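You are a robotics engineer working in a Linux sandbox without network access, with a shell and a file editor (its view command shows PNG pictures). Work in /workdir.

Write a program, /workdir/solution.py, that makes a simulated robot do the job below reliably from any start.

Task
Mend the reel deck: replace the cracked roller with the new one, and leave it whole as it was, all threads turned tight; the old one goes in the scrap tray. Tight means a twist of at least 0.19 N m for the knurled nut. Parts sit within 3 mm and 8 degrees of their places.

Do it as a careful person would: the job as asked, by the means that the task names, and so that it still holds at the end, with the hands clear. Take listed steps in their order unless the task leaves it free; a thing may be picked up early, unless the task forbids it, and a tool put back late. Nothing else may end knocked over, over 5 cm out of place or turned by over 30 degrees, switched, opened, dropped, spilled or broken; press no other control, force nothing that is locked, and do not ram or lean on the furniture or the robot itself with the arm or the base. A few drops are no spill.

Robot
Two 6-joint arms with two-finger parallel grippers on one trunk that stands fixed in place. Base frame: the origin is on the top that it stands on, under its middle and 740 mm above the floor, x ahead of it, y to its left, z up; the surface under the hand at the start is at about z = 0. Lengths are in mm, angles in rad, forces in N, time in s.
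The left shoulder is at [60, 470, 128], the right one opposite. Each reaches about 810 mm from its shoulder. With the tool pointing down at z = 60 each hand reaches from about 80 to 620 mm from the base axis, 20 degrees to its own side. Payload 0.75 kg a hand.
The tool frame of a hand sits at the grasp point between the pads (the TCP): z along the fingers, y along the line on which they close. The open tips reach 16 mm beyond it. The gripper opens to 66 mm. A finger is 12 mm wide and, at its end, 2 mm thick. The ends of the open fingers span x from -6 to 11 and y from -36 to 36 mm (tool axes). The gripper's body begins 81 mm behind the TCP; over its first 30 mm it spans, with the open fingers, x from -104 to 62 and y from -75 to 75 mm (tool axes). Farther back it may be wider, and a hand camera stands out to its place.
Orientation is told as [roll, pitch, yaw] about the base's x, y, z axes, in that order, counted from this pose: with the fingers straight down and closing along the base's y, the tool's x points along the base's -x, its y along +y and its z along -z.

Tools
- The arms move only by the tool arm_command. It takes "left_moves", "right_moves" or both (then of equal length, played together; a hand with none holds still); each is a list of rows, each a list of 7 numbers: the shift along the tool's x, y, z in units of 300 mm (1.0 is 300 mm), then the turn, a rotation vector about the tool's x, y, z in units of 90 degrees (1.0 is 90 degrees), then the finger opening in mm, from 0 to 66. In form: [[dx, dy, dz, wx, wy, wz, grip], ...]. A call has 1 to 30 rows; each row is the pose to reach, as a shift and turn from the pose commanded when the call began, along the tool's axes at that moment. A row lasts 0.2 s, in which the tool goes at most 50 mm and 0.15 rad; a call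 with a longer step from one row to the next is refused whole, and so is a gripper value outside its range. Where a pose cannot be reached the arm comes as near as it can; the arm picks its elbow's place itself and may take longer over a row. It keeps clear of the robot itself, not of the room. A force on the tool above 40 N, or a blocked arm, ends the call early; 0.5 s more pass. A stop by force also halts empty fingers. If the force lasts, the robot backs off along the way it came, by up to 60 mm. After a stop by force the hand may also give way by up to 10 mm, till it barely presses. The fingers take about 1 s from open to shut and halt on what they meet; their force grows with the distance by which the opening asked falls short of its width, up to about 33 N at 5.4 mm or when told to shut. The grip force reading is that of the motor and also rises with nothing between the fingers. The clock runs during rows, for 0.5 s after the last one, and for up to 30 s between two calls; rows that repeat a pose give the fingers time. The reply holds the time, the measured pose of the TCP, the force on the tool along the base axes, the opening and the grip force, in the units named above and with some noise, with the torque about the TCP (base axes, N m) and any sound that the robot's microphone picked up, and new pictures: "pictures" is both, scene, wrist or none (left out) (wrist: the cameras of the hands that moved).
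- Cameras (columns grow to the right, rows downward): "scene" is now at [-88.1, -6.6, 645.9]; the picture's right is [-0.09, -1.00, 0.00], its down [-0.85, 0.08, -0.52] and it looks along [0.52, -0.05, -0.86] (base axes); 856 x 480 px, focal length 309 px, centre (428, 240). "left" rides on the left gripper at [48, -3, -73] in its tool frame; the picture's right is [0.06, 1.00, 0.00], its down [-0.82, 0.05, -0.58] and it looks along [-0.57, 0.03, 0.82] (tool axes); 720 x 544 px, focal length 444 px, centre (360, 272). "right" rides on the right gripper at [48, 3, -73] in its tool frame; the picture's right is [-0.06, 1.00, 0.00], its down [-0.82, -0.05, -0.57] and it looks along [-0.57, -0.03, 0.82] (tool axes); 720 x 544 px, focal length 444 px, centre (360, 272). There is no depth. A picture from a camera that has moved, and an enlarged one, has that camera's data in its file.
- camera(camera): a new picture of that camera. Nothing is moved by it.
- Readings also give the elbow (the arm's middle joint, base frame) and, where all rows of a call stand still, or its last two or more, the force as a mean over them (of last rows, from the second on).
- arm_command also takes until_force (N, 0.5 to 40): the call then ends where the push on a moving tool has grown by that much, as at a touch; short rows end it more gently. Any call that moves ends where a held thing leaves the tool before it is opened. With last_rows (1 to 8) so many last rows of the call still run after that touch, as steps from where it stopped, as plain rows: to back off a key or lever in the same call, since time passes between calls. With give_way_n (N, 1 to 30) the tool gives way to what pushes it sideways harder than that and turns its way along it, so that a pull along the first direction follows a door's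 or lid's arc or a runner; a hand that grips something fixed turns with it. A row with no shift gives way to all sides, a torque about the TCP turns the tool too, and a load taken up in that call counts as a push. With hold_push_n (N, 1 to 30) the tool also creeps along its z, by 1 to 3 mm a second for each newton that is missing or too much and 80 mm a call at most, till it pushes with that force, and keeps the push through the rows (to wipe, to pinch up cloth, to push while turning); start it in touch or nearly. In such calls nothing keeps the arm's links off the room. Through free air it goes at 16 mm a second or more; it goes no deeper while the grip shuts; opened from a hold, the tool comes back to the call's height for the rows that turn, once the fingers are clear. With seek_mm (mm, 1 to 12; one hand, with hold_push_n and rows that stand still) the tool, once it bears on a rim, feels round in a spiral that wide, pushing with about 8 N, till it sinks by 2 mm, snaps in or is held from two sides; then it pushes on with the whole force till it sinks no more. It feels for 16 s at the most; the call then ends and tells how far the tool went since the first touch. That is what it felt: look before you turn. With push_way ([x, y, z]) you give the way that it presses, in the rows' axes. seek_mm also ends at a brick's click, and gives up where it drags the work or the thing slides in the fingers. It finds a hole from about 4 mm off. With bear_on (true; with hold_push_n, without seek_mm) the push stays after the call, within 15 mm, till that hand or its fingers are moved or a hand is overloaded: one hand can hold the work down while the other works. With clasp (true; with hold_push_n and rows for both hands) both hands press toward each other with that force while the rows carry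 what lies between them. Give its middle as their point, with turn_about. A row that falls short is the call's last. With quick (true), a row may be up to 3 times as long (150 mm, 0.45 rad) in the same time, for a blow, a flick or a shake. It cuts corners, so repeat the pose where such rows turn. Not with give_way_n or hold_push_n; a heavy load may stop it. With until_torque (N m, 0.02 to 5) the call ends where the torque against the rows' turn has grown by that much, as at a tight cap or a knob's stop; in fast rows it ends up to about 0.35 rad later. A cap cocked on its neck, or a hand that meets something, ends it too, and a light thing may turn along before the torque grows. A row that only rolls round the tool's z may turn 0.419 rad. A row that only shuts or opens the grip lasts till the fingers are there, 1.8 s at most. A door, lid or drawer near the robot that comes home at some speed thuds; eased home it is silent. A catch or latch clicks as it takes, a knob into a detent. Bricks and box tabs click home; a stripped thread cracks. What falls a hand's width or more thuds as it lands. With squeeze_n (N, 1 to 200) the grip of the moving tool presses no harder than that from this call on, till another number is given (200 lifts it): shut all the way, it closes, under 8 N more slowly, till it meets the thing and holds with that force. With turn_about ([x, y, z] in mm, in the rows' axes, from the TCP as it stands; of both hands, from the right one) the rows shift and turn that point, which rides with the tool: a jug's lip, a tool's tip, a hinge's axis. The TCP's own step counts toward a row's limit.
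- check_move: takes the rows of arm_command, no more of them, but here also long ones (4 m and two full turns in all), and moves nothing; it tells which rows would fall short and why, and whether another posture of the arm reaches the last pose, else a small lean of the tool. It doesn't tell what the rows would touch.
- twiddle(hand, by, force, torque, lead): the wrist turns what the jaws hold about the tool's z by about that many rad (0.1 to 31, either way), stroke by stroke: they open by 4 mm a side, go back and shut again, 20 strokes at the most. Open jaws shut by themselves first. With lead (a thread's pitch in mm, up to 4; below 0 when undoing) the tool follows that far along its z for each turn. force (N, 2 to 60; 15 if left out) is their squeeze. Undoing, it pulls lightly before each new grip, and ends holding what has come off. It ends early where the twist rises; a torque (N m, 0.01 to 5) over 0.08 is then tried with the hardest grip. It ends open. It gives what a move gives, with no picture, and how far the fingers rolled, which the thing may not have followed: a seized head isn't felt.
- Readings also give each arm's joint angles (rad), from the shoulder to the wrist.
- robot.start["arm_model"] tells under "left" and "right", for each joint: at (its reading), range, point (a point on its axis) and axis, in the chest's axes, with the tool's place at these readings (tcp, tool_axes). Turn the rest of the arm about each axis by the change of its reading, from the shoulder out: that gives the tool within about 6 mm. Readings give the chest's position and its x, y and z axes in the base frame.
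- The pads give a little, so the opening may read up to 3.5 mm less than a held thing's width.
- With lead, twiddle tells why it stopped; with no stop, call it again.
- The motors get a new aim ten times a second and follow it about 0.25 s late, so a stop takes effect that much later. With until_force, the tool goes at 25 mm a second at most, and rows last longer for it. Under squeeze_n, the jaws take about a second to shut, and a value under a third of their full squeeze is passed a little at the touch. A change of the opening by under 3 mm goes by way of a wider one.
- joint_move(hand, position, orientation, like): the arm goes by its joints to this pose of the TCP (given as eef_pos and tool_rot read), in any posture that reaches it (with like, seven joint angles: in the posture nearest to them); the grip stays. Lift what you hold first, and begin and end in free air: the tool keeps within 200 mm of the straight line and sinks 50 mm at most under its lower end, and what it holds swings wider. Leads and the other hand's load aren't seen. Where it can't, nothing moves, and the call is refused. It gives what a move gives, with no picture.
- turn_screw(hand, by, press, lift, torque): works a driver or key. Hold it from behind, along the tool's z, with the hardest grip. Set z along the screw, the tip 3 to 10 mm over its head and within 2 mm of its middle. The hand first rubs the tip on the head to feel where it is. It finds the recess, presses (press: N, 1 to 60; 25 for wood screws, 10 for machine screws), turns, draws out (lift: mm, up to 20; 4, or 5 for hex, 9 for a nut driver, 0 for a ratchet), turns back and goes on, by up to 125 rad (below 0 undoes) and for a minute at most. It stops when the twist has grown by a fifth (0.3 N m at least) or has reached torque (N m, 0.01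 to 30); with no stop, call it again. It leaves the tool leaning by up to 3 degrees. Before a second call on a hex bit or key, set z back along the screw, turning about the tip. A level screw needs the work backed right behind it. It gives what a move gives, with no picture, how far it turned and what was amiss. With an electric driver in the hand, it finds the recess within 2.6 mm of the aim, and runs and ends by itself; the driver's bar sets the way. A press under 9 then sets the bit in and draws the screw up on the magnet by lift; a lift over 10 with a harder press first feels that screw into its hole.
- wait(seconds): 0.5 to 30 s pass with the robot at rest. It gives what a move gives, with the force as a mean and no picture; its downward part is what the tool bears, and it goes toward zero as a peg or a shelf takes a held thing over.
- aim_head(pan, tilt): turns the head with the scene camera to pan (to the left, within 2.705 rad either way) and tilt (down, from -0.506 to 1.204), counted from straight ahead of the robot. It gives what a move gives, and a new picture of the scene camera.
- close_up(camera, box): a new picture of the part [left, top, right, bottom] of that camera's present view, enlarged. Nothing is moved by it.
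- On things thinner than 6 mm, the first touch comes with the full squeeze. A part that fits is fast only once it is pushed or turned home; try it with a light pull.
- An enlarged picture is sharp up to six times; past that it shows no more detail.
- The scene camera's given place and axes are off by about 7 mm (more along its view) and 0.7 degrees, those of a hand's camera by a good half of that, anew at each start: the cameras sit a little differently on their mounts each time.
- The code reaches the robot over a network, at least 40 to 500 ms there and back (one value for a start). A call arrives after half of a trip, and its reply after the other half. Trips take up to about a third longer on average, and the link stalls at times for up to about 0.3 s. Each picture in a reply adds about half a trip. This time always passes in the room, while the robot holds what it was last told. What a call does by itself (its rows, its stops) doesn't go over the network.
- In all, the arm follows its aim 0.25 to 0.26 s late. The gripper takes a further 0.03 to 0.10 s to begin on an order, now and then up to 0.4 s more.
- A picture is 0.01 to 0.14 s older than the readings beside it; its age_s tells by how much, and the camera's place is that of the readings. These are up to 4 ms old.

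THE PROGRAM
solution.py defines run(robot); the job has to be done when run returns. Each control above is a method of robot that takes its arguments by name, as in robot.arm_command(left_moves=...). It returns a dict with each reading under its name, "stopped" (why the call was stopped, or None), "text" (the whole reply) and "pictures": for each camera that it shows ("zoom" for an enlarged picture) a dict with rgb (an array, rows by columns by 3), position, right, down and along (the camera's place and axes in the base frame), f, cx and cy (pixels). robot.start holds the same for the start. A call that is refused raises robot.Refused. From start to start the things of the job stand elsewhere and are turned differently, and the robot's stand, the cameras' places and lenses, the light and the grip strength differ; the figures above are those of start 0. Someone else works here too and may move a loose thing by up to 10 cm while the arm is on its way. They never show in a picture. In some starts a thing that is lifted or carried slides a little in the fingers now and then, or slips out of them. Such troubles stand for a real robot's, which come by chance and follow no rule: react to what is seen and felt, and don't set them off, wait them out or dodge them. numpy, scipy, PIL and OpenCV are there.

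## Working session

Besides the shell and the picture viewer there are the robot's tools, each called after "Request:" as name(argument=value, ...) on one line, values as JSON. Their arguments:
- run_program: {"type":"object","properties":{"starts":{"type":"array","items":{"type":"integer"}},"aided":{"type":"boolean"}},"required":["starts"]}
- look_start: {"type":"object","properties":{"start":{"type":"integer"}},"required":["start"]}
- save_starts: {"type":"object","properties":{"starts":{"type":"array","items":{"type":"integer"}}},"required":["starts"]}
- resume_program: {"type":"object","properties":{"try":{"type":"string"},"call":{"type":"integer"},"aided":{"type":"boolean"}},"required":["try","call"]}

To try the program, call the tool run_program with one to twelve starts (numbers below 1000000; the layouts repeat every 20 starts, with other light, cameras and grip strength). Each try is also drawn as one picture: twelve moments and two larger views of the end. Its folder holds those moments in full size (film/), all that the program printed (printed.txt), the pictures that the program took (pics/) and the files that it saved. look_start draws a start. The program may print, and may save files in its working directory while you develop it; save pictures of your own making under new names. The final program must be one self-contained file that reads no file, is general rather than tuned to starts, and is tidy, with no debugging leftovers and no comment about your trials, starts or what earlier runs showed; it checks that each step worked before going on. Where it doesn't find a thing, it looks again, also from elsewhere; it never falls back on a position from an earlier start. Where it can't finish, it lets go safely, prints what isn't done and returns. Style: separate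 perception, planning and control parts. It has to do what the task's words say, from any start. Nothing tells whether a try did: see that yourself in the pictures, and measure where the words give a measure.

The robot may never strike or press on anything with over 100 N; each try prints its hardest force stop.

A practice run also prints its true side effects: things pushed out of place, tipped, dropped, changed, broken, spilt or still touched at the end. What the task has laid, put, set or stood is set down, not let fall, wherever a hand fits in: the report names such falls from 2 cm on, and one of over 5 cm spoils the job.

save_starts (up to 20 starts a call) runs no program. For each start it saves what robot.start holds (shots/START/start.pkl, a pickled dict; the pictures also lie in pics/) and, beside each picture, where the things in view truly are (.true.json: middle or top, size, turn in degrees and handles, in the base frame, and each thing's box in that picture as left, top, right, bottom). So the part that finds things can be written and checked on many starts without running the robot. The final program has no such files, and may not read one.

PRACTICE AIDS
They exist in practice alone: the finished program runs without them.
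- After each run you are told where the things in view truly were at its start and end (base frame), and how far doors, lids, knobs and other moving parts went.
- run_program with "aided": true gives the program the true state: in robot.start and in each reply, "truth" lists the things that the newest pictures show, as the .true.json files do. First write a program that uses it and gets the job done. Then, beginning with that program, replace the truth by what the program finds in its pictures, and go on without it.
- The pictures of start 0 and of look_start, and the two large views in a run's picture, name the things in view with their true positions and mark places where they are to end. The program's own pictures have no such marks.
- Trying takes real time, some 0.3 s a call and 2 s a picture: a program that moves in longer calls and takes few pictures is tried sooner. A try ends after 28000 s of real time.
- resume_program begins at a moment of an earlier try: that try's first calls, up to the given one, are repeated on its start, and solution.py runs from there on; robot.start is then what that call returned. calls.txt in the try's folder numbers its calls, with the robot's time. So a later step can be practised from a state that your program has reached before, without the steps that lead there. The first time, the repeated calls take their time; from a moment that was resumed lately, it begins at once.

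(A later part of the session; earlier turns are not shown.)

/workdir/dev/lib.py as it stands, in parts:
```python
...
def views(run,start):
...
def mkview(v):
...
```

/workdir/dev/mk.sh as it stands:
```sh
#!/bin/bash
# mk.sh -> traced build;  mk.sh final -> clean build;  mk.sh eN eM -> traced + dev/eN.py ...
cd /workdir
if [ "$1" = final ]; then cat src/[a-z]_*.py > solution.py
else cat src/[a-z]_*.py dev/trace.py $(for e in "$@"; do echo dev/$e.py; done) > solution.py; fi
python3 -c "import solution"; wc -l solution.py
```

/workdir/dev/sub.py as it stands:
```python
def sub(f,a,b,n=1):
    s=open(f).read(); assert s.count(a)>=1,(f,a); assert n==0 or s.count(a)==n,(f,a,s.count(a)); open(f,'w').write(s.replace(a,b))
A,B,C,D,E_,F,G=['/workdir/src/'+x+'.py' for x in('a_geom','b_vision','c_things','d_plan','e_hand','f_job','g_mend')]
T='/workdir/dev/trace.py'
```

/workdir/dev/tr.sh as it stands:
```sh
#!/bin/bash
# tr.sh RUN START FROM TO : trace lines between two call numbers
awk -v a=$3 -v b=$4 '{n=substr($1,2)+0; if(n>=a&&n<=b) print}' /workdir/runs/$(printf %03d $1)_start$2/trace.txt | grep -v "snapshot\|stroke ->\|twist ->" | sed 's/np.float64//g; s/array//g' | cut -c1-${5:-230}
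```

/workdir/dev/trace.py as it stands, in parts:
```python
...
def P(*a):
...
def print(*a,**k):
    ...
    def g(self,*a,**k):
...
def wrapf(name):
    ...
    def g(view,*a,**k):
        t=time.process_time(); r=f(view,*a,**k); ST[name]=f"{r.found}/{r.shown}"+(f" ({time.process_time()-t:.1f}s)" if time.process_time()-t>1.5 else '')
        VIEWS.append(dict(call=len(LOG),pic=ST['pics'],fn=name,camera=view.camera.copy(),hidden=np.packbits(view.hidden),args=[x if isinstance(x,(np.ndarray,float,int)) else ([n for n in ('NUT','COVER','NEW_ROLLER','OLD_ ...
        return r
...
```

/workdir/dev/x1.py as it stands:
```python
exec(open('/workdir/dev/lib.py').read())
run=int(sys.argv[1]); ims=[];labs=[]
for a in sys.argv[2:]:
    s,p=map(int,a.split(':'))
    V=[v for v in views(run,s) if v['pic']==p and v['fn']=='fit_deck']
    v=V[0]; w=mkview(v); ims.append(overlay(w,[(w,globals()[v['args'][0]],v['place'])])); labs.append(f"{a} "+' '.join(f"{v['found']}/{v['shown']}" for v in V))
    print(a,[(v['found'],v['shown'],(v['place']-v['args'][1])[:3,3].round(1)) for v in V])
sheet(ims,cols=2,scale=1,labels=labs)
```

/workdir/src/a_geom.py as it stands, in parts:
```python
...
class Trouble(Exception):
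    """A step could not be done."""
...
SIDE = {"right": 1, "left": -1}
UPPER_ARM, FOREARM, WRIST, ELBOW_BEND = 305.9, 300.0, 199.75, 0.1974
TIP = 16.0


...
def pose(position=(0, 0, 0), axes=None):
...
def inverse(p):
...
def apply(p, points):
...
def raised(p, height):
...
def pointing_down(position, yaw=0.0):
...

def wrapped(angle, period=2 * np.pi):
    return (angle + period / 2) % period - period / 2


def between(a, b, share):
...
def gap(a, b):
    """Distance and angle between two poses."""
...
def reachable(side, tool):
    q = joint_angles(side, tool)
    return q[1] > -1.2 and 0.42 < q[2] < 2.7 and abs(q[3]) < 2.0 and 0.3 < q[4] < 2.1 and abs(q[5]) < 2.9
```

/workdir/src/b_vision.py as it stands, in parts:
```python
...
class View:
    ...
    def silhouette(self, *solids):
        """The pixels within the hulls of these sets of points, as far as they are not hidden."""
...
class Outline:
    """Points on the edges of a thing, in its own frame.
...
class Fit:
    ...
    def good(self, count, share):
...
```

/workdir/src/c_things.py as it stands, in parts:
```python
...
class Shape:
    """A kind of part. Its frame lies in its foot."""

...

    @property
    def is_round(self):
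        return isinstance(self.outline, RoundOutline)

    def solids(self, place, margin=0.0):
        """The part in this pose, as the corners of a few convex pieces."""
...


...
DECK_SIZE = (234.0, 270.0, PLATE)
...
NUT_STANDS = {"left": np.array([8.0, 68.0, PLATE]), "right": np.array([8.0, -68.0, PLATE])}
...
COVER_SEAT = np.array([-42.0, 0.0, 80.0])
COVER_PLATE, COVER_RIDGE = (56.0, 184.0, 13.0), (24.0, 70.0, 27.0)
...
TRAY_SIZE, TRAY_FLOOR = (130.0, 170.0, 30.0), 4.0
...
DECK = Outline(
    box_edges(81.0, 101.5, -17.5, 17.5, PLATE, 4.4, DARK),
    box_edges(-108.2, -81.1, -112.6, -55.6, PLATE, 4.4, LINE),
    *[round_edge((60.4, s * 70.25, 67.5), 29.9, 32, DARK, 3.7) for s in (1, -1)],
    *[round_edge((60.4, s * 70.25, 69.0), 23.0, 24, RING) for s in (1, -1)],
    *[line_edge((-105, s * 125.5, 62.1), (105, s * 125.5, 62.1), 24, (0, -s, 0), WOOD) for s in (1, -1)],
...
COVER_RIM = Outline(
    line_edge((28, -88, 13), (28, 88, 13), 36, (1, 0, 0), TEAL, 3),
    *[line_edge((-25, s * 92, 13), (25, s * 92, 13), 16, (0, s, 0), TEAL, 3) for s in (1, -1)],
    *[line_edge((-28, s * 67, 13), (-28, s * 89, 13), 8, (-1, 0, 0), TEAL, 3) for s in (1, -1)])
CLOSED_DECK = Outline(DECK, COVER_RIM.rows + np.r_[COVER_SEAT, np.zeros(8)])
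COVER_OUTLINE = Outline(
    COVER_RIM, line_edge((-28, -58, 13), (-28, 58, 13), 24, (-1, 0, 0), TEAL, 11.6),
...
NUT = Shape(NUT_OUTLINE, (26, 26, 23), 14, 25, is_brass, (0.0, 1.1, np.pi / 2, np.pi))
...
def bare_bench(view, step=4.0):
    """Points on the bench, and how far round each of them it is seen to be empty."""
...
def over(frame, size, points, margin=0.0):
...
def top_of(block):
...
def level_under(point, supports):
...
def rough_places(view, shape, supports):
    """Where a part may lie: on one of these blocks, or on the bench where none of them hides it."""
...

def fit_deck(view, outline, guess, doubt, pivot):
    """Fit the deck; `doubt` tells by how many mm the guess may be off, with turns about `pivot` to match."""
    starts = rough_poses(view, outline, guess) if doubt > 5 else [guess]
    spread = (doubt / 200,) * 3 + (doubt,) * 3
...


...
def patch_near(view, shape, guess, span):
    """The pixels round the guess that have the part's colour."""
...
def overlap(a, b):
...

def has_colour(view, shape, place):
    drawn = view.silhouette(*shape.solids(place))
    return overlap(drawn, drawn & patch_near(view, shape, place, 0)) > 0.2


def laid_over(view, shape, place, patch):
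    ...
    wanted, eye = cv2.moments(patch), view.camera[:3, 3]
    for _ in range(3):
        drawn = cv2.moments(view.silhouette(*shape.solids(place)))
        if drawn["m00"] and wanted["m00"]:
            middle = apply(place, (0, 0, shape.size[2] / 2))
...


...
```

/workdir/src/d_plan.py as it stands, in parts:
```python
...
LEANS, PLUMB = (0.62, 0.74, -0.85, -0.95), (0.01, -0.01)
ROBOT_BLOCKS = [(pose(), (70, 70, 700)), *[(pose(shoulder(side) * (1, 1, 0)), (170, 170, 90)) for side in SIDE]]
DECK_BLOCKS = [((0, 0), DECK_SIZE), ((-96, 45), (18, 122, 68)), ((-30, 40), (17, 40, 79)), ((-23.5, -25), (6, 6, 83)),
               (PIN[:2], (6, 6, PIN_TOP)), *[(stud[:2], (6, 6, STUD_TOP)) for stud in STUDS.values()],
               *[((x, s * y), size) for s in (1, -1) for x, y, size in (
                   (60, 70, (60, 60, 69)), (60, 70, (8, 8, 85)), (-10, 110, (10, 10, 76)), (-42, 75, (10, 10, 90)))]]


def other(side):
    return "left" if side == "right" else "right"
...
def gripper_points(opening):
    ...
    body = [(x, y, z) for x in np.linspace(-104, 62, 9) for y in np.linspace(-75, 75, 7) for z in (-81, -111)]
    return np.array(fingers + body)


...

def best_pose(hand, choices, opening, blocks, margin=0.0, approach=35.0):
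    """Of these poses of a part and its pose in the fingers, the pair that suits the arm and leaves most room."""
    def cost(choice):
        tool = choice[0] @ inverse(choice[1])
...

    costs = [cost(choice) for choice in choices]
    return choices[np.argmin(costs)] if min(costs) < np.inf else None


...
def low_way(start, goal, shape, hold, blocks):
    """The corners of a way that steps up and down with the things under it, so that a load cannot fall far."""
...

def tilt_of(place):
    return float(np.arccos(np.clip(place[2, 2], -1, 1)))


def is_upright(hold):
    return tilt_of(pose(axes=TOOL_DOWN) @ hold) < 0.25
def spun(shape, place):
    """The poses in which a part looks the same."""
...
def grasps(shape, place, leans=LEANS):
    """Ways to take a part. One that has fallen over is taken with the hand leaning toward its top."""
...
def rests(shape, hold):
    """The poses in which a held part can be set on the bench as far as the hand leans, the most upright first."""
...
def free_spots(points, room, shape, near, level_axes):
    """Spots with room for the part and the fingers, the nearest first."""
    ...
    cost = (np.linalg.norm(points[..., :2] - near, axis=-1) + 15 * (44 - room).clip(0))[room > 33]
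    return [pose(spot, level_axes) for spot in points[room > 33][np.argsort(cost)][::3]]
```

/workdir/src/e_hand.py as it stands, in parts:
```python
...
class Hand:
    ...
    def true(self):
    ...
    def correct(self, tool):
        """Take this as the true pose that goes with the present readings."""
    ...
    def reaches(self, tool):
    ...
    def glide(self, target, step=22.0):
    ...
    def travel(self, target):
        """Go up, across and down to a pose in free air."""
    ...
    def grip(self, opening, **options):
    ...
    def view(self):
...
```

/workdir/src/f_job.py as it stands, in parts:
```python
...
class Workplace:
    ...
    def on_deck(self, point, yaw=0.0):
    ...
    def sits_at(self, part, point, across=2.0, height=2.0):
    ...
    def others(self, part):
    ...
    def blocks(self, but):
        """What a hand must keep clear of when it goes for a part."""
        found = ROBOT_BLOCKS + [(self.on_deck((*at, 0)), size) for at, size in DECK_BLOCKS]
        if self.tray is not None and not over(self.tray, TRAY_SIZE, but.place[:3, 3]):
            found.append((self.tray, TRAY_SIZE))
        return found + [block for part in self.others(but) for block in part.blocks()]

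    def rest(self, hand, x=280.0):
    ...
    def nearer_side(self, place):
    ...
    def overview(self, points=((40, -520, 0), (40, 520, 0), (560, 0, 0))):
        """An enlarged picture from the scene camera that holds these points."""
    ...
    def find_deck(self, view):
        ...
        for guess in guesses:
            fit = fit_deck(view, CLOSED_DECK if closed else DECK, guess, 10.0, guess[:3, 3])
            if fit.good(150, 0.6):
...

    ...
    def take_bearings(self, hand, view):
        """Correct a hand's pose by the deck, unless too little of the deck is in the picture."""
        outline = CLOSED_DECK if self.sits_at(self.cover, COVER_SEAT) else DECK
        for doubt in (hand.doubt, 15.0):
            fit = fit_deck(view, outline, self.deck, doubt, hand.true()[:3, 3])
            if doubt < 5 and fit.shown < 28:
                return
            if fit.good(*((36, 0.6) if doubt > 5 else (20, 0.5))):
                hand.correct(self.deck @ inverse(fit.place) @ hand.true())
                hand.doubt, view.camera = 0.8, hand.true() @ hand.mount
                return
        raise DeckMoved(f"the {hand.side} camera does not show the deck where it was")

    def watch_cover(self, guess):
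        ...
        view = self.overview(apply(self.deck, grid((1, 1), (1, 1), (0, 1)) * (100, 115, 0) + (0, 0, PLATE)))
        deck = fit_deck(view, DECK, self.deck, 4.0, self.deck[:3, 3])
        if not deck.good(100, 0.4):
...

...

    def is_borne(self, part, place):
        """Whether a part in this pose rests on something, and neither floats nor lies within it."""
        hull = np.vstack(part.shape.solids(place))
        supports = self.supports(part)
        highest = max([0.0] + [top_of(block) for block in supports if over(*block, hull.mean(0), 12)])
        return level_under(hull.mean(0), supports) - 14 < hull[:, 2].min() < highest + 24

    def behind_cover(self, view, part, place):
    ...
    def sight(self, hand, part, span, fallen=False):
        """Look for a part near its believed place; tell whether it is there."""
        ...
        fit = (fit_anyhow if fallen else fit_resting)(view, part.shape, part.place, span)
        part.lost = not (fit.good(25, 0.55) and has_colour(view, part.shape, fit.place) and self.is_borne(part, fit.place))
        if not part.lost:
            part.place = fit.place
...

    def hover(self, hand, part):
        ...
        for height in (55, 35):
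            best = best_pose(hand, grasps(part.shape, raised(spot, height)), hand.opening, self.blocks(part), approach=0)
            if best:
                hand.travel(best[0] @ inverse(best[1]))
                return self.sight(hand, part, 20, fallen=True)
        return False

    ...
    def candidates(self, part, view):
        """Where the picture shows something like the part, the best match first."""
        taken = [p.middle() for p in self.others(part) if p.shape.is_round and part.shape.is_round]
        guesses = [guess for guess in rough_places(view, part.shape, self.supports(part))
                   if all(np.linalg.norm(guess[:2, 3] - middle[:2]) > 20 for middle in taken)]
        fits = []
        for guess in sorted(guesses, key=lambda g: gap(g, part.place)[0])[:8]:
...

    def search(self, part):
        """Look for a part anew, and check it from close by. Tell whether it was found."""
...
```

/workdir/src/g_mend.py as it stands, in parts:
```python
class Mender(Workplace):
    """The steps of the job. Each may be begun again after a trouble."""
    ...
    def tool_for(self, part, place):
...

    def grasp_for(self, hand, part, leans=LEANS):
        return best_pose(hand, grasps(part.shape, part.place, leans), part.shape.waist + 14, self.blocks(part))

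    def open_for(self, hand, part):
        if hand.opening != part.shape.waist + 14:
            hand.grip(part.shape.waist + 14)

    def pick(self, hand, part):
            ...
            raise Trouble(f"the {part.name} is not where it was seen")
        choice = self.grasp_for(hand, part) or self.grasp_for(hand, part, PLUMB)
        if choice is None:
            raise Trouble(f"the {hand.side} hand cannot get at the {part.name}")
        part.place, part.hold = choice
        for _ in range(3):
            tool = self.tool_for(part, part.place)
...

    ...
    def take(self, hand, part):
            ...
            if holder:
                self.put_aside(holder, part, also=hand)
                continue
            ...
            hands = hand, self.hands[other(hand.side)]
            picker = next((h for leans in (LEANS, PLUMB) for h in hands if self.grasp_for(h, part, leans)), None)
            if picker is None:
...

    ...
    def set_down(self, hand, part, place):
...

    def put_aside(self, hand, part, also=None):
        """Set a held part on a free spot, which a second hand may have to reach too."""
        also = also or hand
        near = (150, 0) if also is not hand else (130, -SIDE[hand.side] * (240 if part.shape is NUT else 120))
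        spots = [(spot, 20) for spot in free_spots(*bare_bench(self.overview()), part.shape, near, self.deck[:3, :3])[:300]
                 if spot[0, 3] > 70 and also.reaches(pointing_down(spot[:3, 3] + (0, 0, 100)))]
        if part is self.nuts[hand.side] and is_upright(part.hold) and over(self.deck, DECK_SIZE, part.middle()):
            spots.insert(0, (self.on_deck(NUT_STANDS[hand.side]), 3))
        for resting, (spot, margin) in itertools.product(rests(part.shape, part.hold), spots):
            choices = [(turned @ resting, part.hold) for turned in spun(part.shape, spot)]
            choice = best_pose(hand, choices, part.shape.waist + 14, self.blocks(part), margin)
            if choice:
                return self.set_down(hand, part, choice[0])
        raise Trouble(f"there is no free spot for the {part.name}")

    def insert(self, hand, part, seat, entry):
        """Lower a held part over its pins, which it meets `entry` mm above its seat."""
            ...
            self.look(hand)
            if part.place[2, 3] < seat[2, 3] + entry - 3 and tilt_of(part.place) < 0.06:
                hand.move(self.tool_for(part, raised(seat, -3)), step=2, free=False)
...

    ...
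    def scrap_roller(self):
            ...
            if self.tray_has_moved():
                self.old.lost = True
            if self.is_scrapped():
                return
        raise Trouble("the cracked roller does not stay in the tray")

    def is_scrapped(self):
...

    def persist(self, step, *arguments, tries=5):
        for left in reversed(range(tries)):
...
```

```bash
cd /workdir && cat > dev/ins.py <<'E'
import re,glob,sys
for f in sorted(sum([glob.glob(f'/workdir/runs/{int(r):03d}_*/trace.txt') for r in sys.argv[1:]],[])):
    ins=False
    for l in open(f):
        if re.search(r'\] +insert ',l): ins=True; seq=[]
        m=re.search(r'^\[(\d+).*Fz (\S+) .*w[\d.]+ (.*) at \[\s*(\S+)\s+(\S+)\s+([\d.]+)\s*\] tilt (\S+)(?: \| T \[(\S+), (\S+), (\S+)\])?',l)
        if ins and m: seq.append(m.groups())
        if ins and ('let_go' in l or '##' in l):
            ins=False
            if len(seq)>5:
                print(f.split('/')[3],seq[0][2])
                for s in seq: print('    ',s[0],'Fz',s[1],'at',*s[3:6],'tilt',s[6],'T',*s[7:])
E
python3 dev/ins.py 16 17 | grep -v "^    5[0-9][0-9] .* T 27[789].0 -[456]"
```

```text
016_start1 cover
     327 Fz -4.3 at -42.42 2.14 131.48 tilt 0.2 T 327.0 22.0 145.0
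     331 Fz 3.5 at -42.19 -0.39 104.65 tilt 0.3 T 327.0 19.0 119.0
     340 Fz -5.5 at -41.03 0.38 98.31 tilt 0.2 T 328.0 20.0 112.0
     350 Fz 2.9 at -43.21 -1.4 98.6 tilt 0.2 T 326.0 19.0 113.0
     359 Fz 3.9 at -40.29 -0.1 94.12 tilt 1.1 T 329.0 20.0 108.0
     362 Fz -5.6 at -42.75 0.24 105.41 tilt 0.1 T 327.0 20.0 119.0
     370 Fz -2.2 at -41.48 -0.11 95.95 tilt 0.3 T 328.0 20.0 110.0
     373 Fz 2.2 at -42.27 0.31 87.16 tilt 0.1 T 327.0 20.0 101.0
016_start13 left nut
     463 Fz -5.7 at -40.7 73.82 145.05 tilt 2.3 T 279.0 45.0 153.0
     468 Fz -7.1 at -43.45 75.41 114.19 tilt 0.2 T 276.0 46.0 123.0
     472 Fz -7.1 at -41.91 75.18 107.56 tilt 0.1 T 278.0 46.0 117.0
     474 Fz 16.5 at -41.97 74.43 101.05 tilt 1.3 T 278.0 45.0 110.0
     476 Fz -4.4 at -41.45 73.79 116.01 tilt 0.4 T 278.0 45.0 125.0
     480 Fz -5.9 at -41.81 74.32 107.8 tilt 1.3 T 278.0 45.0 117.0
     486 Fz -1.6 at -42.32 75.61 107.98 tilt 1.4 T 278.0 46.0 117.0
     493 Fz 14.4 at -41.79 74.43 100.84 tilt 1.1 T 278.0 45.0 110.0
016_start19 new roller
     310 Fz 4.7 at -43.43 -26.81 121.92 tilt 2.3 T 326.0 -57.0 132.0
     315 Fz -7.7 at -43.04 -25.48 95.38 tilt 0.9 T 327.0 -56.0 105.0
     324 Fz -0.4 at -42.08 -25.26 87.82 tilt 1.9 T 328.0 -56.0 97.0
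     326 Fz 3.5 at -41.81 -24.11 82.45 tilt 2.4 T 328.0 -55.0 92.0
     328 Fz -3.1 at -41.18 -24.97 95.84 tilt 1.8 T 328.0 -55.0 105.0
     335 Fz -4.3 at -41.54 -24.63 89.45 tilt 0.5 T 328.0 -55.0 99.0
     337 Fz 5.2 at -41.62 -25.02 78.44 tilt 1.5 T 328.0 -55.0 88.0
017_start13 left nut
     508 Fz -5.4 at -40.91 77.56 120.47 tilt 2.1 T 278.0 46.0 133.0
     510 Fz 2.2 at -42.18 75.37 117.29 tilt 0.9 T 276.0 44.0 129.0
     514 Fz -2.1 at -42.73 74.6 109.43 tilt 0.9 T 276.0 44.0 121.0
     521 Fz -1.9 at -41.7 74.68 108.71 tilt 0.5 T 278.0 44.0 120.0
     523 Fz 9.0 at -41.49 74.53 103.3 tilt 0.4 T 278.0 44.0 114.0
     526 Fz -4.1 at -41.39 74.27 116.8 tilt 0.1 T 278.0 43.0 128.0
     529 Fz 4.6 at -42.63 74.66 106.61 tilt 0.1 T 277.0 44.0 118.0
     532 Fz -3.4 at -41.65 74.75 108.52 tilt 0.4 T 278.0 44.0 120.0
     534 Fz 1.3 at -41.23 75.45 101.82 tilt 0.2 T 278.0 44.0 113.0
     536 Fz -7.1 at -42.41 75.35 113.88 tilt 0.2 T 277.0 44.0 125.0
     539 Fz 0.5 at -42.3 74.62 107.38 tilt 0.1 T 277.0 44.0 119.0
     541 Fz 10.6 at -41.58 75.88 99.53 tilt 0.8 T 278.0 45.0 110.0
017_start3 left nut
     484 Fz -8.2 at -42.49 76.52 122.41 tilt 1.6 T 326.0 95.0 135.0
     488 Fz 2.4 at -42.14 75.12 117.34 tilt 1.1 T 327.0 94.0 128.0
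     494 Fz -4.2 at -41.99 75.22 106.23 tilt 0.7 T 327.0 94.0 119.0
     496 Fz 2.4 at -41.4 74.85 102.85 tilt 1.0 T 328.0 94.0 114.0
     498 Fz -4.6 at -41.75 75.85 115.79 tilt 0.4 T 327.0 95.0 127.0
     501 Fz 4.6 at -41.68 74.55 107.81 tilt 0.5 T 327.0 93.0 120.0
     503 Fz 12.3 at -41.09 76.06 97.46 tilt 1.8 T 328.0 95.0 110.0
017_start4 new roller
     293 Fz 4.6 at -42.51 -25.39 103.48 tilt 2.1 T 327.0 -6.0 113.0
     297 Fz -3.1 at -42.87 -25.14 98.17 tilt 0.2 T 327.0 -6.0 108.0
     302 Fz 1.0 at -42.05 -25.1 89.13 tilt 0.1 T 327.0 -6.0 99.0
     304 Fz 16.3 at -42.1 -25.41 82.91 tilt 0.3 T 327.0 -6.0 92.0
     308 Fz 2.1 at -43.65 -25.17 98.25 tilt 0.1 T 326.0 -6.0 108.0
     318 Fz 2.5 at -41.37 -24.26 88.43 tilt 0.1 T 328.0 -5.0 98.0
     327 Fz 4.7 at -42.25 -25.92 85.33 tilt 0.4 T 327.0 -7.0 95.0
     335 Fz 6.1 at -41.81 -24.83 80.54 tilt 0.5 T 328.0 -6.0 90.0
017_start6 left nut
     615 Fz -8.1 at -43.07 74.97 122.57 tilt 0.8 T 276.0 94.0 136.0
     618 Fz -2.0 at -42.37 75.79 118.05 tilt 0.9 T 277.0 95.0 130.0
     625 Fz -2.5 at -42.04 75.05 107.43 tilt 0.3 T 278.0 94.0 120.0
     627 Fz 13.7 at -41.91 74.83 102.39 tilt 2.8 T 279.0 93.0 114.0
     630 Fz 0.2 at -41.8 73.96 116.33 tilt 0.6 T 278.0 93.0 128.0
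     638 Fz -1.3 at -42.72 75.64 108.08 tilt 0.4 T 277.0 95.0 120.0
     643 Fz 1.7 at -41.66 75.09 108.33 tilt 0.5 T 278.0 94.0 120.0
     645 Fz 0.9 at -41.99 75.91 98.92 tilt 0.1 T 278.0 95.0 110.0
017_start8 left nut
     477 Fz -5.8 at -43.3 75.09 125.84 tilt 1.6 T 276.0 -4.0 135.0
     479 Fz 5.0 at -43.35 74.65 117.54 tilt 0.9 T 276.0 -4.0 126.0
     486 Fz -3.2 at -41.36 74.96 108.06 tilt 0.5 T 278.0 -4.0 117.0
     493 Fz 3.6 at -42.5 74.57 107.79 tilt 0.1 T 277.0 -5.0 117.0
     498 Fz 16.3 at -41.52 74.5 101.43 tilt 1.1 T 278.0 -5.0 110.0
     500 Fz -8.0 at -41.79 73.29 117.92 tilt 0.6 T 277.0 -6.0 127.0
     510 Fz 3.1 at -42.36 75.78 107.59 tilt 0.3 T 277.0 -4.0 117.0
     514 Fz -7.0 at -41.67 74.56 108.67 tilt 0.2 T 278.0 -5.0 118.0
     516 Fz 17.3 at -41.51 74.52 101.31 tilt 0.9 T 278.0 -5.0 110.0
     519 Fz 1.6 at -42.2 74.42 115.5 tilt 0.3 T 277.0 -5.0 125.0
     524 Fz 0.5 at -41.51 75.32 109.06 tilt 0.7 T 278.0 -4.0 118.0
     526 Fz 11.0 at -41.41 74.44 101.4 tilt 0.1 T 278.0 -5.0 110.0
     528 Fz -7.5 at -40.52 74.21 110.58 tilt 0.8 T 279.0 -5.0 120.0
     536 Fz -3.9 at -42.33 74.9 105.1 tilt 0.5 T 277.0 -5.0 114.0
     538 Fz 3.4 at -41.31 74.54 101.34 tilt 0.2 T 278.0 -5.0 110.0
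017_start8 left nut
     541 Fz 3.7 at -42.33 73.46 123.61 tilt 0.2 T 277.0 -6.0 133.0
     543 Fz 3.4 at -41.34 75.69 117.31 tilt 0.3 T 278.0 -4.0 126.0
     551 Fz -3.8 at -42.53 74.99 109.76 tilt 0.2 T 277.0 -4.0 119.0
     553 Fz 16.9 at -41.41 74.69 101.27 tilt 0.4 T 278.0 -5.0 110.0
     555 Fz -8.1 at -40.81 73.97 113.17 tilt 0.7 T 278.0 -5.0 123.0
     560 Fz 5.7 at -41.97 75.3 106.65 tilt 0.4 T 277.0 -4.0 116.0
     562 Fz 15.6 at -41.48 74.77 101.45 tilt 0.5 T 278.0 -5.0 110.0
     564 Fz -8.5 at -40.68 74.62 112.76 tilt 0.7 T 278.0 -5.0 122.0
     571 Fz 2.7 at -41.85 75.3 108.37 tilt 0.2 T 277.0 -4.0 117.0
     573 Fz 4.5 at -41.49 74.76 101.47 tilt 0.3 T 278.0 -5.0 110.0
017_start9 new roller
     413 Fz 2.2 at -42.07 -25.45 103.83 tilt 2.3 T 328.0 -56.0 114.0
     417 Fz 0.6 at -42.24 -25.21 95.79 tilt 1.7 T 327.0 -56.0 105.0
     427 Fz -3.0 at -42.56 -25.91 86.49 tilt 0.7 T 327.0 -56.0 96.0
     436 Fz -8.3 at -43.1 -25.03 89.31 tilt 1.9 T 326.0 -55.0 99.0
     441 Fz 10.8 at -40.88 -24.29 82.28 tilt 2.1 T 328.0 -55.0 92.0
     445 Fz 0.8 at -41.08 -25.18 98.04 tilt 1.8 T 329.0 -55.0 108.0
     450 Fz -0.8 at -41.43 -24.34 90.28 tilt 1.6 T 328.0 -55.0 100.0
     454 Fz -2.1 at -42.46 -25.37 87.53 tilt 1.9 T 327.0 -56.0 97.0
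     456 Fz 0.5 at -41.77 -24.38 78.23 tilt 2.0 T 328.0 -55.0 88.0
```

```bash
cd /workdir && cat > dev/x5.py <<'E'
import re,glob,sys,numpy as np
R=[]
for f in sorted(sum([glob.glob(f'/workdir/runs/{int(r):03d}_*/trace.txt') for r in sys.argv[1:]],[])):
    ins=False; first={}; held={}; free={}
    for l in open(f):
        m=re.search(r'sight -> True .*?(left|right) nut at \[\s*(\S+)\s+(\S+)\s+([\d.]+)\s*\]',l)
        if m: first.setdefault(m[1],[]).append(float(m[4]))
        if re.search(r'\] +insert ',l): ins=True; seq=[]
        m=re.search(r'^\[(\d+).*tcp \[\s*(\S+)\s+(\S+)\s+([\d.]+)\s*\] Fz (\S+) .*w[\d.]+ (left|right) nut at \[\s*(\S+)\s+(\S+)\s+([\d.]+)\s*\] tilt (\S+)(?: \| T \[(\S+), (\S+), (\S+)\])?',l)
        if ins and m: seq.append(m.groups())
        if ins and ('let_go' in l or '##' in l):
            ins=False
            if seq:
                s=seq[-1]; F=first[s[5]]
                R.append((F[0]-93,F[1]-99,float(s[8])-99)); print(f.split('/')[3],s[5],np.round(R[-1],1),s[-1])
R=np.array(R); print(R.std(0),(R[:,2]-R[:,0]).std(),(R[:,2]-R[:,1]).std(),np.percentile(R[:,2]-R[:,0],[0,50,100]),np.percentile(R[:,2]-R[:,1],[0,50,100]))
E
python3 dev/x5.py 16 17 | tail -44; grep -m3 "left nut at" runs/017_start3/trace.txt | cut -c1-200
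```

```text
016_start1 right [-0.2 -0.3  0.3] 110.0
016_start1 left [ 1.2  1.1 -0. ] 110.0
016_start13 right [-0.2 -0.2 -0.9] 110.0
016_start13 left [0.8 0.8 1.8] 110.0
016_start15 right [-0.8 -0.6 -1.2] 110.0
016_start15 left [0.7 0.7 0.9] 110.0
016_start16 right [-0.5 -0.6 -0.9] 110.0
016_start16 left [1.  0.8 0.6] 110.0
016_start17 right [-0.2 -0.1 -0.6] 110.0
016_start17 left [0.8 0.8 0.7] 110.0
016_start18 right [-0.5 -0.5 -0.9] 110.0
016_start18 left [0.6 0.5 0.8] 110.0
016_start19 right [-0.3 -0.3 -0.7] 110.0
016_start19 left [ 1.   1.  -0.1] 110.0
016_start3 right [-0.3 -0.5  0.4] 112.0
016_start3 left [1.  0.8 0.3] 110.0
016_start8 right [-0.1 -0.5 -0.2] 110.0
016_start8 left [1.3 1.1 1.6] 110.0
017_start13 right [-0.1 -0.4 -0.2] 110.0
017_start13 left [0.8 0.8 0.5] 110.0
017_start14 right [-0.  -0.2  0.6] 110.0
017_start14 left [ 0.7  0.7 -0. ] 110.0
017_start15 right [-0.7 -0.8 -1. ] 110.0
017_start15 left [0.8 0.7 0.2] 110.0
017_start2 right [-0.3 -0.7  0.7] 114.0
017_start2 left [0.8 0.8 0.3] 110.0
017_start3 right [-0.6 -0.6  0.4] 110.0
017_start3 left [ 0.8  0.9 -1.5] 110.0
017_start4 right [-0.5 -0.3  0.1] 110.0
017_start4 left [-0.7 -0.6 -0.5] 110.0
017_start5 right [-0.7 -0.8 -1.3] 110.0
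017_start5 left [1.1 1.2 0.5] 113.0
017_start6 right [ 0.1 -0.2  0. ] 110.0
017_start6 left [ 0.8  0.8 -0.1] 110.0
017_start7 right [ 0.  -0.2 -0.7] 110.0
017_start7 left [0.9 0.8 0.4] 110.0
017_start8 right [-0.3 -0.2 -1.2] 110.0
017_start8 left [1.1 1.1 2.3] 110.0
017_start8 left [1.1 1.1 2.5] 110.0
017_start9 right [-0.5 -0.3 -0. ] 110.0
017_start9 left [ 0.8  0.7 -0.5] 110.0
[0.65973468 0.67460593 0.91003468] 0.7616804115738889 0.7792507727333172 [-2.39 -0.36  1.33] [-2.42 -0.3   1.36]
[24 t28] sight -> True 64/85 34/92 left nut at [-42.05 75.38 93.85] tilt 1.0 | T [328.0, 95.0, 104.0] err [-0. 0.2 1.3] yaw -90.0 tilt 0
[75 t127] sight -> True 70/85 left nut at [-42.12 75.75 99.88] tilt 1.1 | T [328.0, 95.0, 110.0] err [-0. 0.6 1.4] yaw 121.0 tilt 0
[77 t129]  sight -> True 79/85 79/85 (2.9s) left nut at [-41.82 75.88 100.22] tilt 1.2 | T [328.0, 95.0, 110.0] err [-0. 0.7 1.7] yaw 121.0 tilt 0
```

```bash
cd /workdir && python3 - <<'E'
exec(open('dev/sub.py').read())
# geometry
sub(A,"""    return q[1] > -1.2 and 0.42 < q[2] < 2.7 and abs(q[3]) < 2.0 and 0.3 < q[4] < 2.1 and abs(q[5]) < 2.9""",
"""    return bool((q > JOINT_RANGES[:, 0]).all() and (q < JOINT_RANGES[:, 1]).all())""")
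sub(A,"TIP = 16.0\n","JOINT_RANGES = np.array([(-1.0, 1.9), (-1.2, 1.9), (0.42, 2.7), (-2.0, 2.0), (0.3, 2.1), (-2.9, 2.9)])\nTIP = 16.0\n")
# deck outline with occlusion
sub(C,"CLOSED_DECK = Outline(DECK, COVER_RIM.rows + np.r_[COVER_SEAT, np.zeros(8)])\n","")
sub(C,'''def fit_deck(view, outline, guess, doubt, pivot):
    """Fit the deck; `doubt` tells by how many mm the guess may be off, with turns about `pivot` to match."""
''','''def closed_deck(eye):
    """The edges of the deck and of its seated cover, without those that the cover hides from an eye."""
    points, top = DECK.rows[:, :3], COVER_SEAT[2] + COVER_PLATE[2]
    crossings = points + (eye - points) * (top - points[:, 2:]) / (eye[2] - points[:, 2:])
    hidden = over(pose(COVER_SEAT), COVER_PLATE, crossings, 3)
    return Outline(DECK.rows[~hidden], COVER_RIM.rows + np.r_[COVER_SEAT, np.zeros(8)])


def fit_deck(view, closed, guess, doubt, pivot):
    """Fit the deck; `doubt` tells by how many mm the guess may be off, with turns about `pivot` to match."""
    outline = closed_deck(apply(inverse(guess), view.camera[:3, 3])) if closed else DECK
''')
sub(F,"fit_deck(view, CLOSED_DECK if closed else DECK, guess,","fit_deck(view, closed, guess,")
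sub(F,"fit_deck(view, DECK, self.deck, 4.0,","fit_deck(view, False, self.deck, 4.0,")
sub(F,'''        outline = CLOSED_DECK if self.sits_at(self.cover, COVER_SEAT) else DECK
        for doubt in (hand.doubt, 15.0):
            fit = fit_deck(view, outline, self.deck, doubt, hand.true()[:3, 3])
            if doubt < 5 and fit.shown < 28:
                return
            if fit.good(*((36, 0.6) if doubt > 5 else (20, 0.5))):
                hand.correct(self.deck @ inverse(fit.place) @ hand.true())
                hand.doubt, view.camera = 0.8, hand.true() @ hand.mount
                return
''','''        for doubt in (hand.doubt, 15.0):
            fit = fit_deck(view, self.sits_at(self.cover, COVER_SEAT), self.deck, doubt, hand.true()[:3, 3])
            if fit.good(*((36, 0.6) if doubt > 5 else (22, 0.5))):
                hand.correct(self.deck @ inverse(fit.place) @ hand.true())
                hand.doubt, view.camera = 0.8, hand.true() @ hand.mount
                return
            if doubt < 5 and fit.shown < 60:
                return
''')
sub(T,"'OLD_ROLLER','DECK','CLOSED_DECK')","'OLD_ROLLER')")
# acceptance
sub(C,'''def has_colour(view, shape, place):
    drawn = view.silhouette(*shape.solids(place))
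    return overlap(drawn, drawn & patch_near(view, shape, place, 0)) > 0.2
''','''def is_shown(view, shape, fit):
    """Whether a fit has enough of the part's edges and colour. Glare may bleach the top of an upright part."""
    drawn = view.silhouette(*shape.solids(fit.place))
    coloured = overlap(drawn, drawn & patch_near(view, shape, fit.place, 0))
    if coloured > 0.5:
        return fit.good(25, 0.55)
    return tilt_of(fit.place) < 0.15 and fit.good(50, 0.7 - 0.3 * coloured)
''')
sub(D,'''def tilt_of(place):
    return float(np.arccos(np.clip(place[2, 2], -1, 1)))


''','')
sub(A,'''def wrapped(''','''def tilt_of(p):
    return float(np.arccos(np.clip(p[2, 2], -1, 1)))


def wrapped(''')
sub(F,'''        part.lost = not (fit.good(25, 0.55) and has_colour(view, part.shape, fit.place) and self.is_borne(part, fit.place))
''','''        part.lost = not (is_shown(view, part.shape, fit) and self.is_possible(part, fit.place))
''')
sub(F,'''    def is_borne(self, part, place):
        """Whether a part in this pose rests on something, and neither floats nor lies within it."""
        hull = np.vstack(part.shape.solids(place))
        supports = self.supports(part)
        highest = max([0.0] + [top_of(block) for block in supports if over(*block, hull.mean(0), 12)])
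        return level_under(hull.mean(0), supports) - 14 < hull[:, 2].min() < highest + 24
''','''    def is_taken(self, part, point):
        """Whether another round part is known to lie at this point."""
        return part.shape.is_round and any(
            p.shape.is_round and np.linalg.norm((p.middle() - point)[:2]) < 20 for p in self.others(part))

    def is_possible(self, part, place):
        """Whether a part in this pose rests on something, and neither floats nor lies within another thing."""
        hull, supports = np.vstack(part.shape.solids(place)), self.supports(part)
        middle, foot = hull.mean(0), hull[:, 2].min()
        highest = max([0.0] + [top_of(block) for block in supports if over(*block, middle, 12)])
        return level_under(middle, supports) - 14 < foot < highest + 24 and not self.is_taken(part, middle)
''')
sub(F,'''        taken = [p.middle() for p in self.others(part) if p.shape.is_round and part.shape.is_round]
        guesses = [guess for guess in rough_places(view, part.shape, self.supports(part))
                   if all(np.linalg.norm(guess[:2, 3] - middle[:2]) > 20 for middle in taken)]
''','''        guesses = [g for g in rough_places(view, part.shape, self.supports(part)) if not self.is_taken(part, g[:3, 3])]
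''')
# blocks
sub(D,'''(-42, 75, (10, 10, 90)))]]
''','''(-42, 75, (10, 10, 90)))]]
LEAFLET_BLOCKS = [((260, 0), (220, 640, 85)), ((295, 0), (220, 640, 265))]
TRAY_BLOCKS = [block for s in (1, -1) for block in (((63 * s, 0), (6, 170, 30)), ((0, 83 * s), (130, 6, 30)))]
''')
sub(F,'''        found = ROBOT_BLOCKS + [(self.on_deck((*at, 0)), size) for at, size in DECK_BLOCKS]
        if self.tray is not None and not over(self.tray, TRAY_SIZE, but.place[:3, 3]):
            found.append((self.tray, TRAY_SIZE))
        return found + [block for part in self.others(but) for block in part.blocks()]
''','''        frames = (self.deck, DECK_BLOCKS + LEAFLET_BLOCKS), (self.tray, TRAY_BLOCKS)
        standing = [(frame @ pose((*at, 0)), size) for frame, blocks in frames for at, size in blocks]
        return ROBOT_BLOCKS + standing + [block for part in self.others(but) for block in part.blocks()]
''')
sub(D,'''    return np.array(fingers + body)''','''    wrist = list(itertools.product((-40, 40), (-40, 40), (-150, -WRIST)))
    return np.array(fingers + body + wrist)''')
sub(D,'''def best_pose(hand, choices, opening, blocks, margin=0.0, approach=35.0):
    """Of these poses of a part and its pose in the fingers, the pair that suits the arm and leaves most room."""
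''','''def ranked(hand, choices, opening, blocks, margin=0.0, approach=35.0):
    """The pairs of a part's pose and its pose in the fingers that the arm can do, those with most room first."""
''')
sub(D,'''    costs = [cost(choice) for choice in choices]
    return choices[np.argmin(costs)] if min(costs) < np.inf else None
''','''    costs = [cost(choice) for choice in choices]
    return [choices[k] for k in np.argsort(costs) if costs[k] < np.inf]
''')
sub(D,'''    return [pose(spot, level_axes) for spot in points[room > 33][np.argsort(cost)][::3]]''',
'''    left, spots = points[room > 33][np.argsort(cost)], []
    while len(left):
        spots.append(pose(left[0], level_axes))
        left = left[np.linalg.norm(left - left[0], axis=1) > 22]
    return spots''')
sub(F,'''            best = best_pose(hand, grasps(part.shape, raised(spot, height)), hand.opening, self.blocks(part), approach=0)
            if best:
                hand.travel(best[0] @ inverse(best[1]))
                return self.sight(hand, part, 20, fallen=True)
''','''            choices = ranked(hand, grasps(part.shape, raised(spot, height)), hand.opening, self.blocks(part), approach=0)
            if choices:
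                hand.travel(choices[0][0] @ inverse(choices[0][1]))
                return self.sight(hand, part, 20, fallen=True)
''')
sub(G,'''    def grasp_for(self, hand, part, leans=LEANS):
        return best_pose(hand, grasps(part.shape, part.place, leans), part.shape.waist + 14, self.blocks(part))

    def open_for(self, hand, part):
        if hand.opening != part.shape.waist + 14:
            hand.grip(part.shape.waist + 14)
''','''    def grasps_for(self, hand, part, leans=LEANS):
        return ranked(hand, grasps(part.shape, part.place, leans), part.shape.opening, self.blocks(part))

    def open_for(self, hand, part):
        if hand.opening != part.shape.opening:
            hand.grip(part.shape.opening)
''')
sub(C,'''    def solids(self, place''','''    @property
    def opening(self):
        return self.waist + 14

    def solids(self, place''')
sub(G,'''        choice = self.grasp_for(hand, part) or self.grasp_for(hand, part, PLUMB)
        if choice is None:
            raise Trouble(f"the {hand.side} hand cannot get at the {part.name}")
        part.place, part.hold = choice
''','''        choices = self.grasps_for(hand, part) or self.grasps_for(hand, part, PLUMB)
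        if not choices:
            raise Trouble(f"the {hand.side} hand cannot get at the {part.name}")
        part.place, part.hold = choices[0]
''')
sub(G,"if self.grasp_for(h, part, leans)), None)","if self.grasps_for(h, part, leans)), None)")
sub(G,'''        """Set a held part on a free spot, which a second hand may have to reach too."""
        also = also or hand
        near = (150, 0) if also is not hand else (130, -SIDE[hand.side] * (240 if part.shape is NUT else 120))
        spots = [(spot, 20) for spot in free_spots(*bare_bench(self.overview()), part.shape, near, self.deck[:3, :3])[:300]
                 if spot[0, 3] > 70 and also.reaches(pointing_down(spot[:3, 3] + (0, 0, 100)))]
        if part is self.nuts[hand.side] and is_upright(part.hold) and over(self.deck, DECK_SIZE, part.middle()):
            spots.insert(0, (self.on_deck(NUT_STANDS[hand.side]), 3))
        for resting, (spot, margin) in itertools.product(rests(part.shape, part.hold), spots):
            choices = [(turned @ resting, part.hold) for turned in spun(part.shape, spot)]
            choice = best_pose(hand, choices, part.shape.waist + 14, self.blocks(part), margin)
            if choice:
                return self.set_down(hand, part, choice[0])
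        raise Trouble(f"there is no free spot for the {part.name}")
''','''        """Set a held part on a free spot, as upright as can be and so that the next hand can take it well."""
        shape, blocks, taker = part.shape, self.blocks(part), taker or hand
        near = (150, 0) if taker is not hand else (130, -SIDE[hand.side] * (240 if shape is NUT else 120))
        spots = [(spot, 20) for spot in free_spots(*bare_bench(self.overview()), shape, near, self.deck[:3, :3])
                 if spot[0, 3] > 70 and taker.reaches(pointing_down(spot[:3, 3] + (0, 0, 100)))]
        if part is self.nuts[hand.side] and is_upright(part.hold) and over(self.deck, DECK_SIZE, part.middle()):
            spots.insert(0, (self.on_deck(NUT_STANDS[hand.side]), 3))
        for resting, (spot, margin) in itertools.product(rests(shape, part.hold), spots):
            choices = [(turned @ resting, part.hold) for turned in spun(shape, spot)]
            for place, _ in ranked(hand, choices, shape.opening, blocks, margin):
                if tilt_of(place) < 0.6 or ranked(taker, grasps(shape, place), shape.opening, blocks, margin):
                    return self.set_down(hand, part, place)
        raise Trouble(f"there is no free spot for the {part.name}")
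''')
sub(G,"def put_aside(self, hand, part, also=None)","def put_aside(self, hand, part, taker=None)")
sub(G,"self.put_aside(holder, part, also=hand)","self.put_aside(holder, part, taker=hand)")
sub(G,"if part.place[2, 3] < seat[2, 3] + entry - 3 and","if part.place[2, 3] < seat[2, 3] + max(entry - 3, 2.8 + 0.4 * attempt) and")
sub(G,'''        for _ in range(3):
            hand = self.hands[self.nearer_side(self.tray)]
''','''        for _ in range(4):
            if self.old.lost:
                self.search(self.old)
            if self.is_scrapped():
                return
            hand = self.hands[self.nearer_side(self.tray)]
''')
sub(G,'''                self.old.lost = True
            if self.is_scrapped():
                return
''','''                self.old.lost = True
''')
sub(G,"*arguments, tries=5)","*arguments, tries=8)")
sub('/workdir/dev/x1.py',"globals()[v['args'][0]]","(closed_deck(apply(inverse(v['args'][1]),w.camera[:3,3])) if v['args'][0] in (True,'CLOSED_DECK') else DECK)")
E
grep -n "best_pose\|waist + 14\|CLOSED_DECK\|has_colour" src/*.py dev/trace.py; dev/mk.sh
cat > dev/x6.py <<'E'
# replay of hand deck fits with the present code
exec(open('/workdir/dev/lib.py').read())
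for s in (0,9,13,2,7,5):
    seen=set()
    for v in views(17,s):
        if v['fn']=='fit_deck' and v['args'][0]=='CLOSED_DECK' and v['found']<0.62*v['shown'] and v['pic'] not in seen and 'zoom' not in v['file']:
            seen.add(v['pic']); w=mkview(v); f=fit_deck(w,True,*v['args'][1:]); piv=v['args'][3]
            print(s,v['pic'],v['found'],v['shown'],'->',f.found,f.shown,(apply(v['args'][1]@inverse(f.place),piv)-piv).round(1),np.degrees(gap(f.place,v['args'][1])[1]).round(1))
E
python3 dev/x6.py
```

```text
src/c_things.py:19:        return self.waist + 14
1750 solution.py
0 17 26 61 -> 26 40 [ 0.9  0.5 -0.3] 0.7
0 20 29 62 -> 29 40 [0.7 0.6 0. ] 0.9
0 23 27 59 -> 27 37 [ 1.   0.2 -0.5] 0.7
0 26 25 58 -> 25 35 [ 0.8  0.4 -0.1] 0.5
0 29 25 59 -> 25 36 [ 0.9  0.4 -0.2] 0.6
0 31 30 66 -> 32 44 [0.8 0.2 0.7] 0.9
9 25 32 67 -> 32 45 [1.1 0.2 1.2] 1.2
9 28 30 66 -> 29 45 [ 1.2 -0.4  0.2] 1.0
9 41 24 55 -> 24 32 [ 0.4 -0.2 -0.1] 0.4
13 15 27 55 -> 25 32 [ 0.5 -1.1  1. ] 1.1
2 17 32 70 -> 30 45 [ 0.7  0.1 -0.5] 1.0
2 30 31 66 -> 30 39 [0.5 0.5 0.3] 0.4
7 17 29 62 -> 29 38 [0.6 0.2 0.1] 1.2
5 17 31 63 -> 30 41 [ 0.6  0.2 -0.1] 0.9
```

```bash
cd /workdir && cat > dev/e20.py <<'E'

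# ---- practice only: let a carried part fall, to try the recovery
DROPS=globals().get('DROPS',[['cover'],['cracked roller'],['new roller'],['cover','new roller'],['cracked roller','right nut'],['left nut','cover']])
INJ={'on':None}
_carry=Mender.carry
def carry(self,hand,part,place):
    if 'rng' not in INJ:
        INJ['rng']=rng=np.random.default_rng(int(abs(sum(self.link.robot.start['left_eef_pos']))*10)+globals().get('SEED',0))
        INJ['plan']={n:int(rng.integers(0,2 if 'roller' not in n else 1)) for n in DROPS[rng.integers(len(DROPS))]}; P('## plan',INJ['plan'])
    k=INJ['plan'].get(part.name)
    if k is not None:
        INJ['plan'][part.name]=k-1
        if k==0:
            goal=self.tool_for(part,place); way=[hand.true()]+low_way(hand.true(),goal,part.shape,part.hold,self.blocks(part))
            d=np.cumsum([0]+[gap(a,b)[0] for a,b in zip(way,way[1:])]); s=INJ['rng'].uniform(0.03,0.97)*d[-1]
            for a,b,d0,d1 in zip(way,way[1:],d,d[1:]):
                if d1>d0+1: hand.glide(between(a,b,min(1,(s-d0)/(d1-d0))),step=14)
                if d1>=s: break
            print('INJECT',part.name,apply(inverse(self.deck),hand.true()[:3,3]).round())
            hand.grip(part.shape.waist+6); hand.grip(0)
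    return _carry(self,hand,part,place)
Mender.carry=carry
E
dev/mk.sh e20; rm -rf backup/src_018; cp -r src backup/src_018
```

```text
1772 solution.py
```

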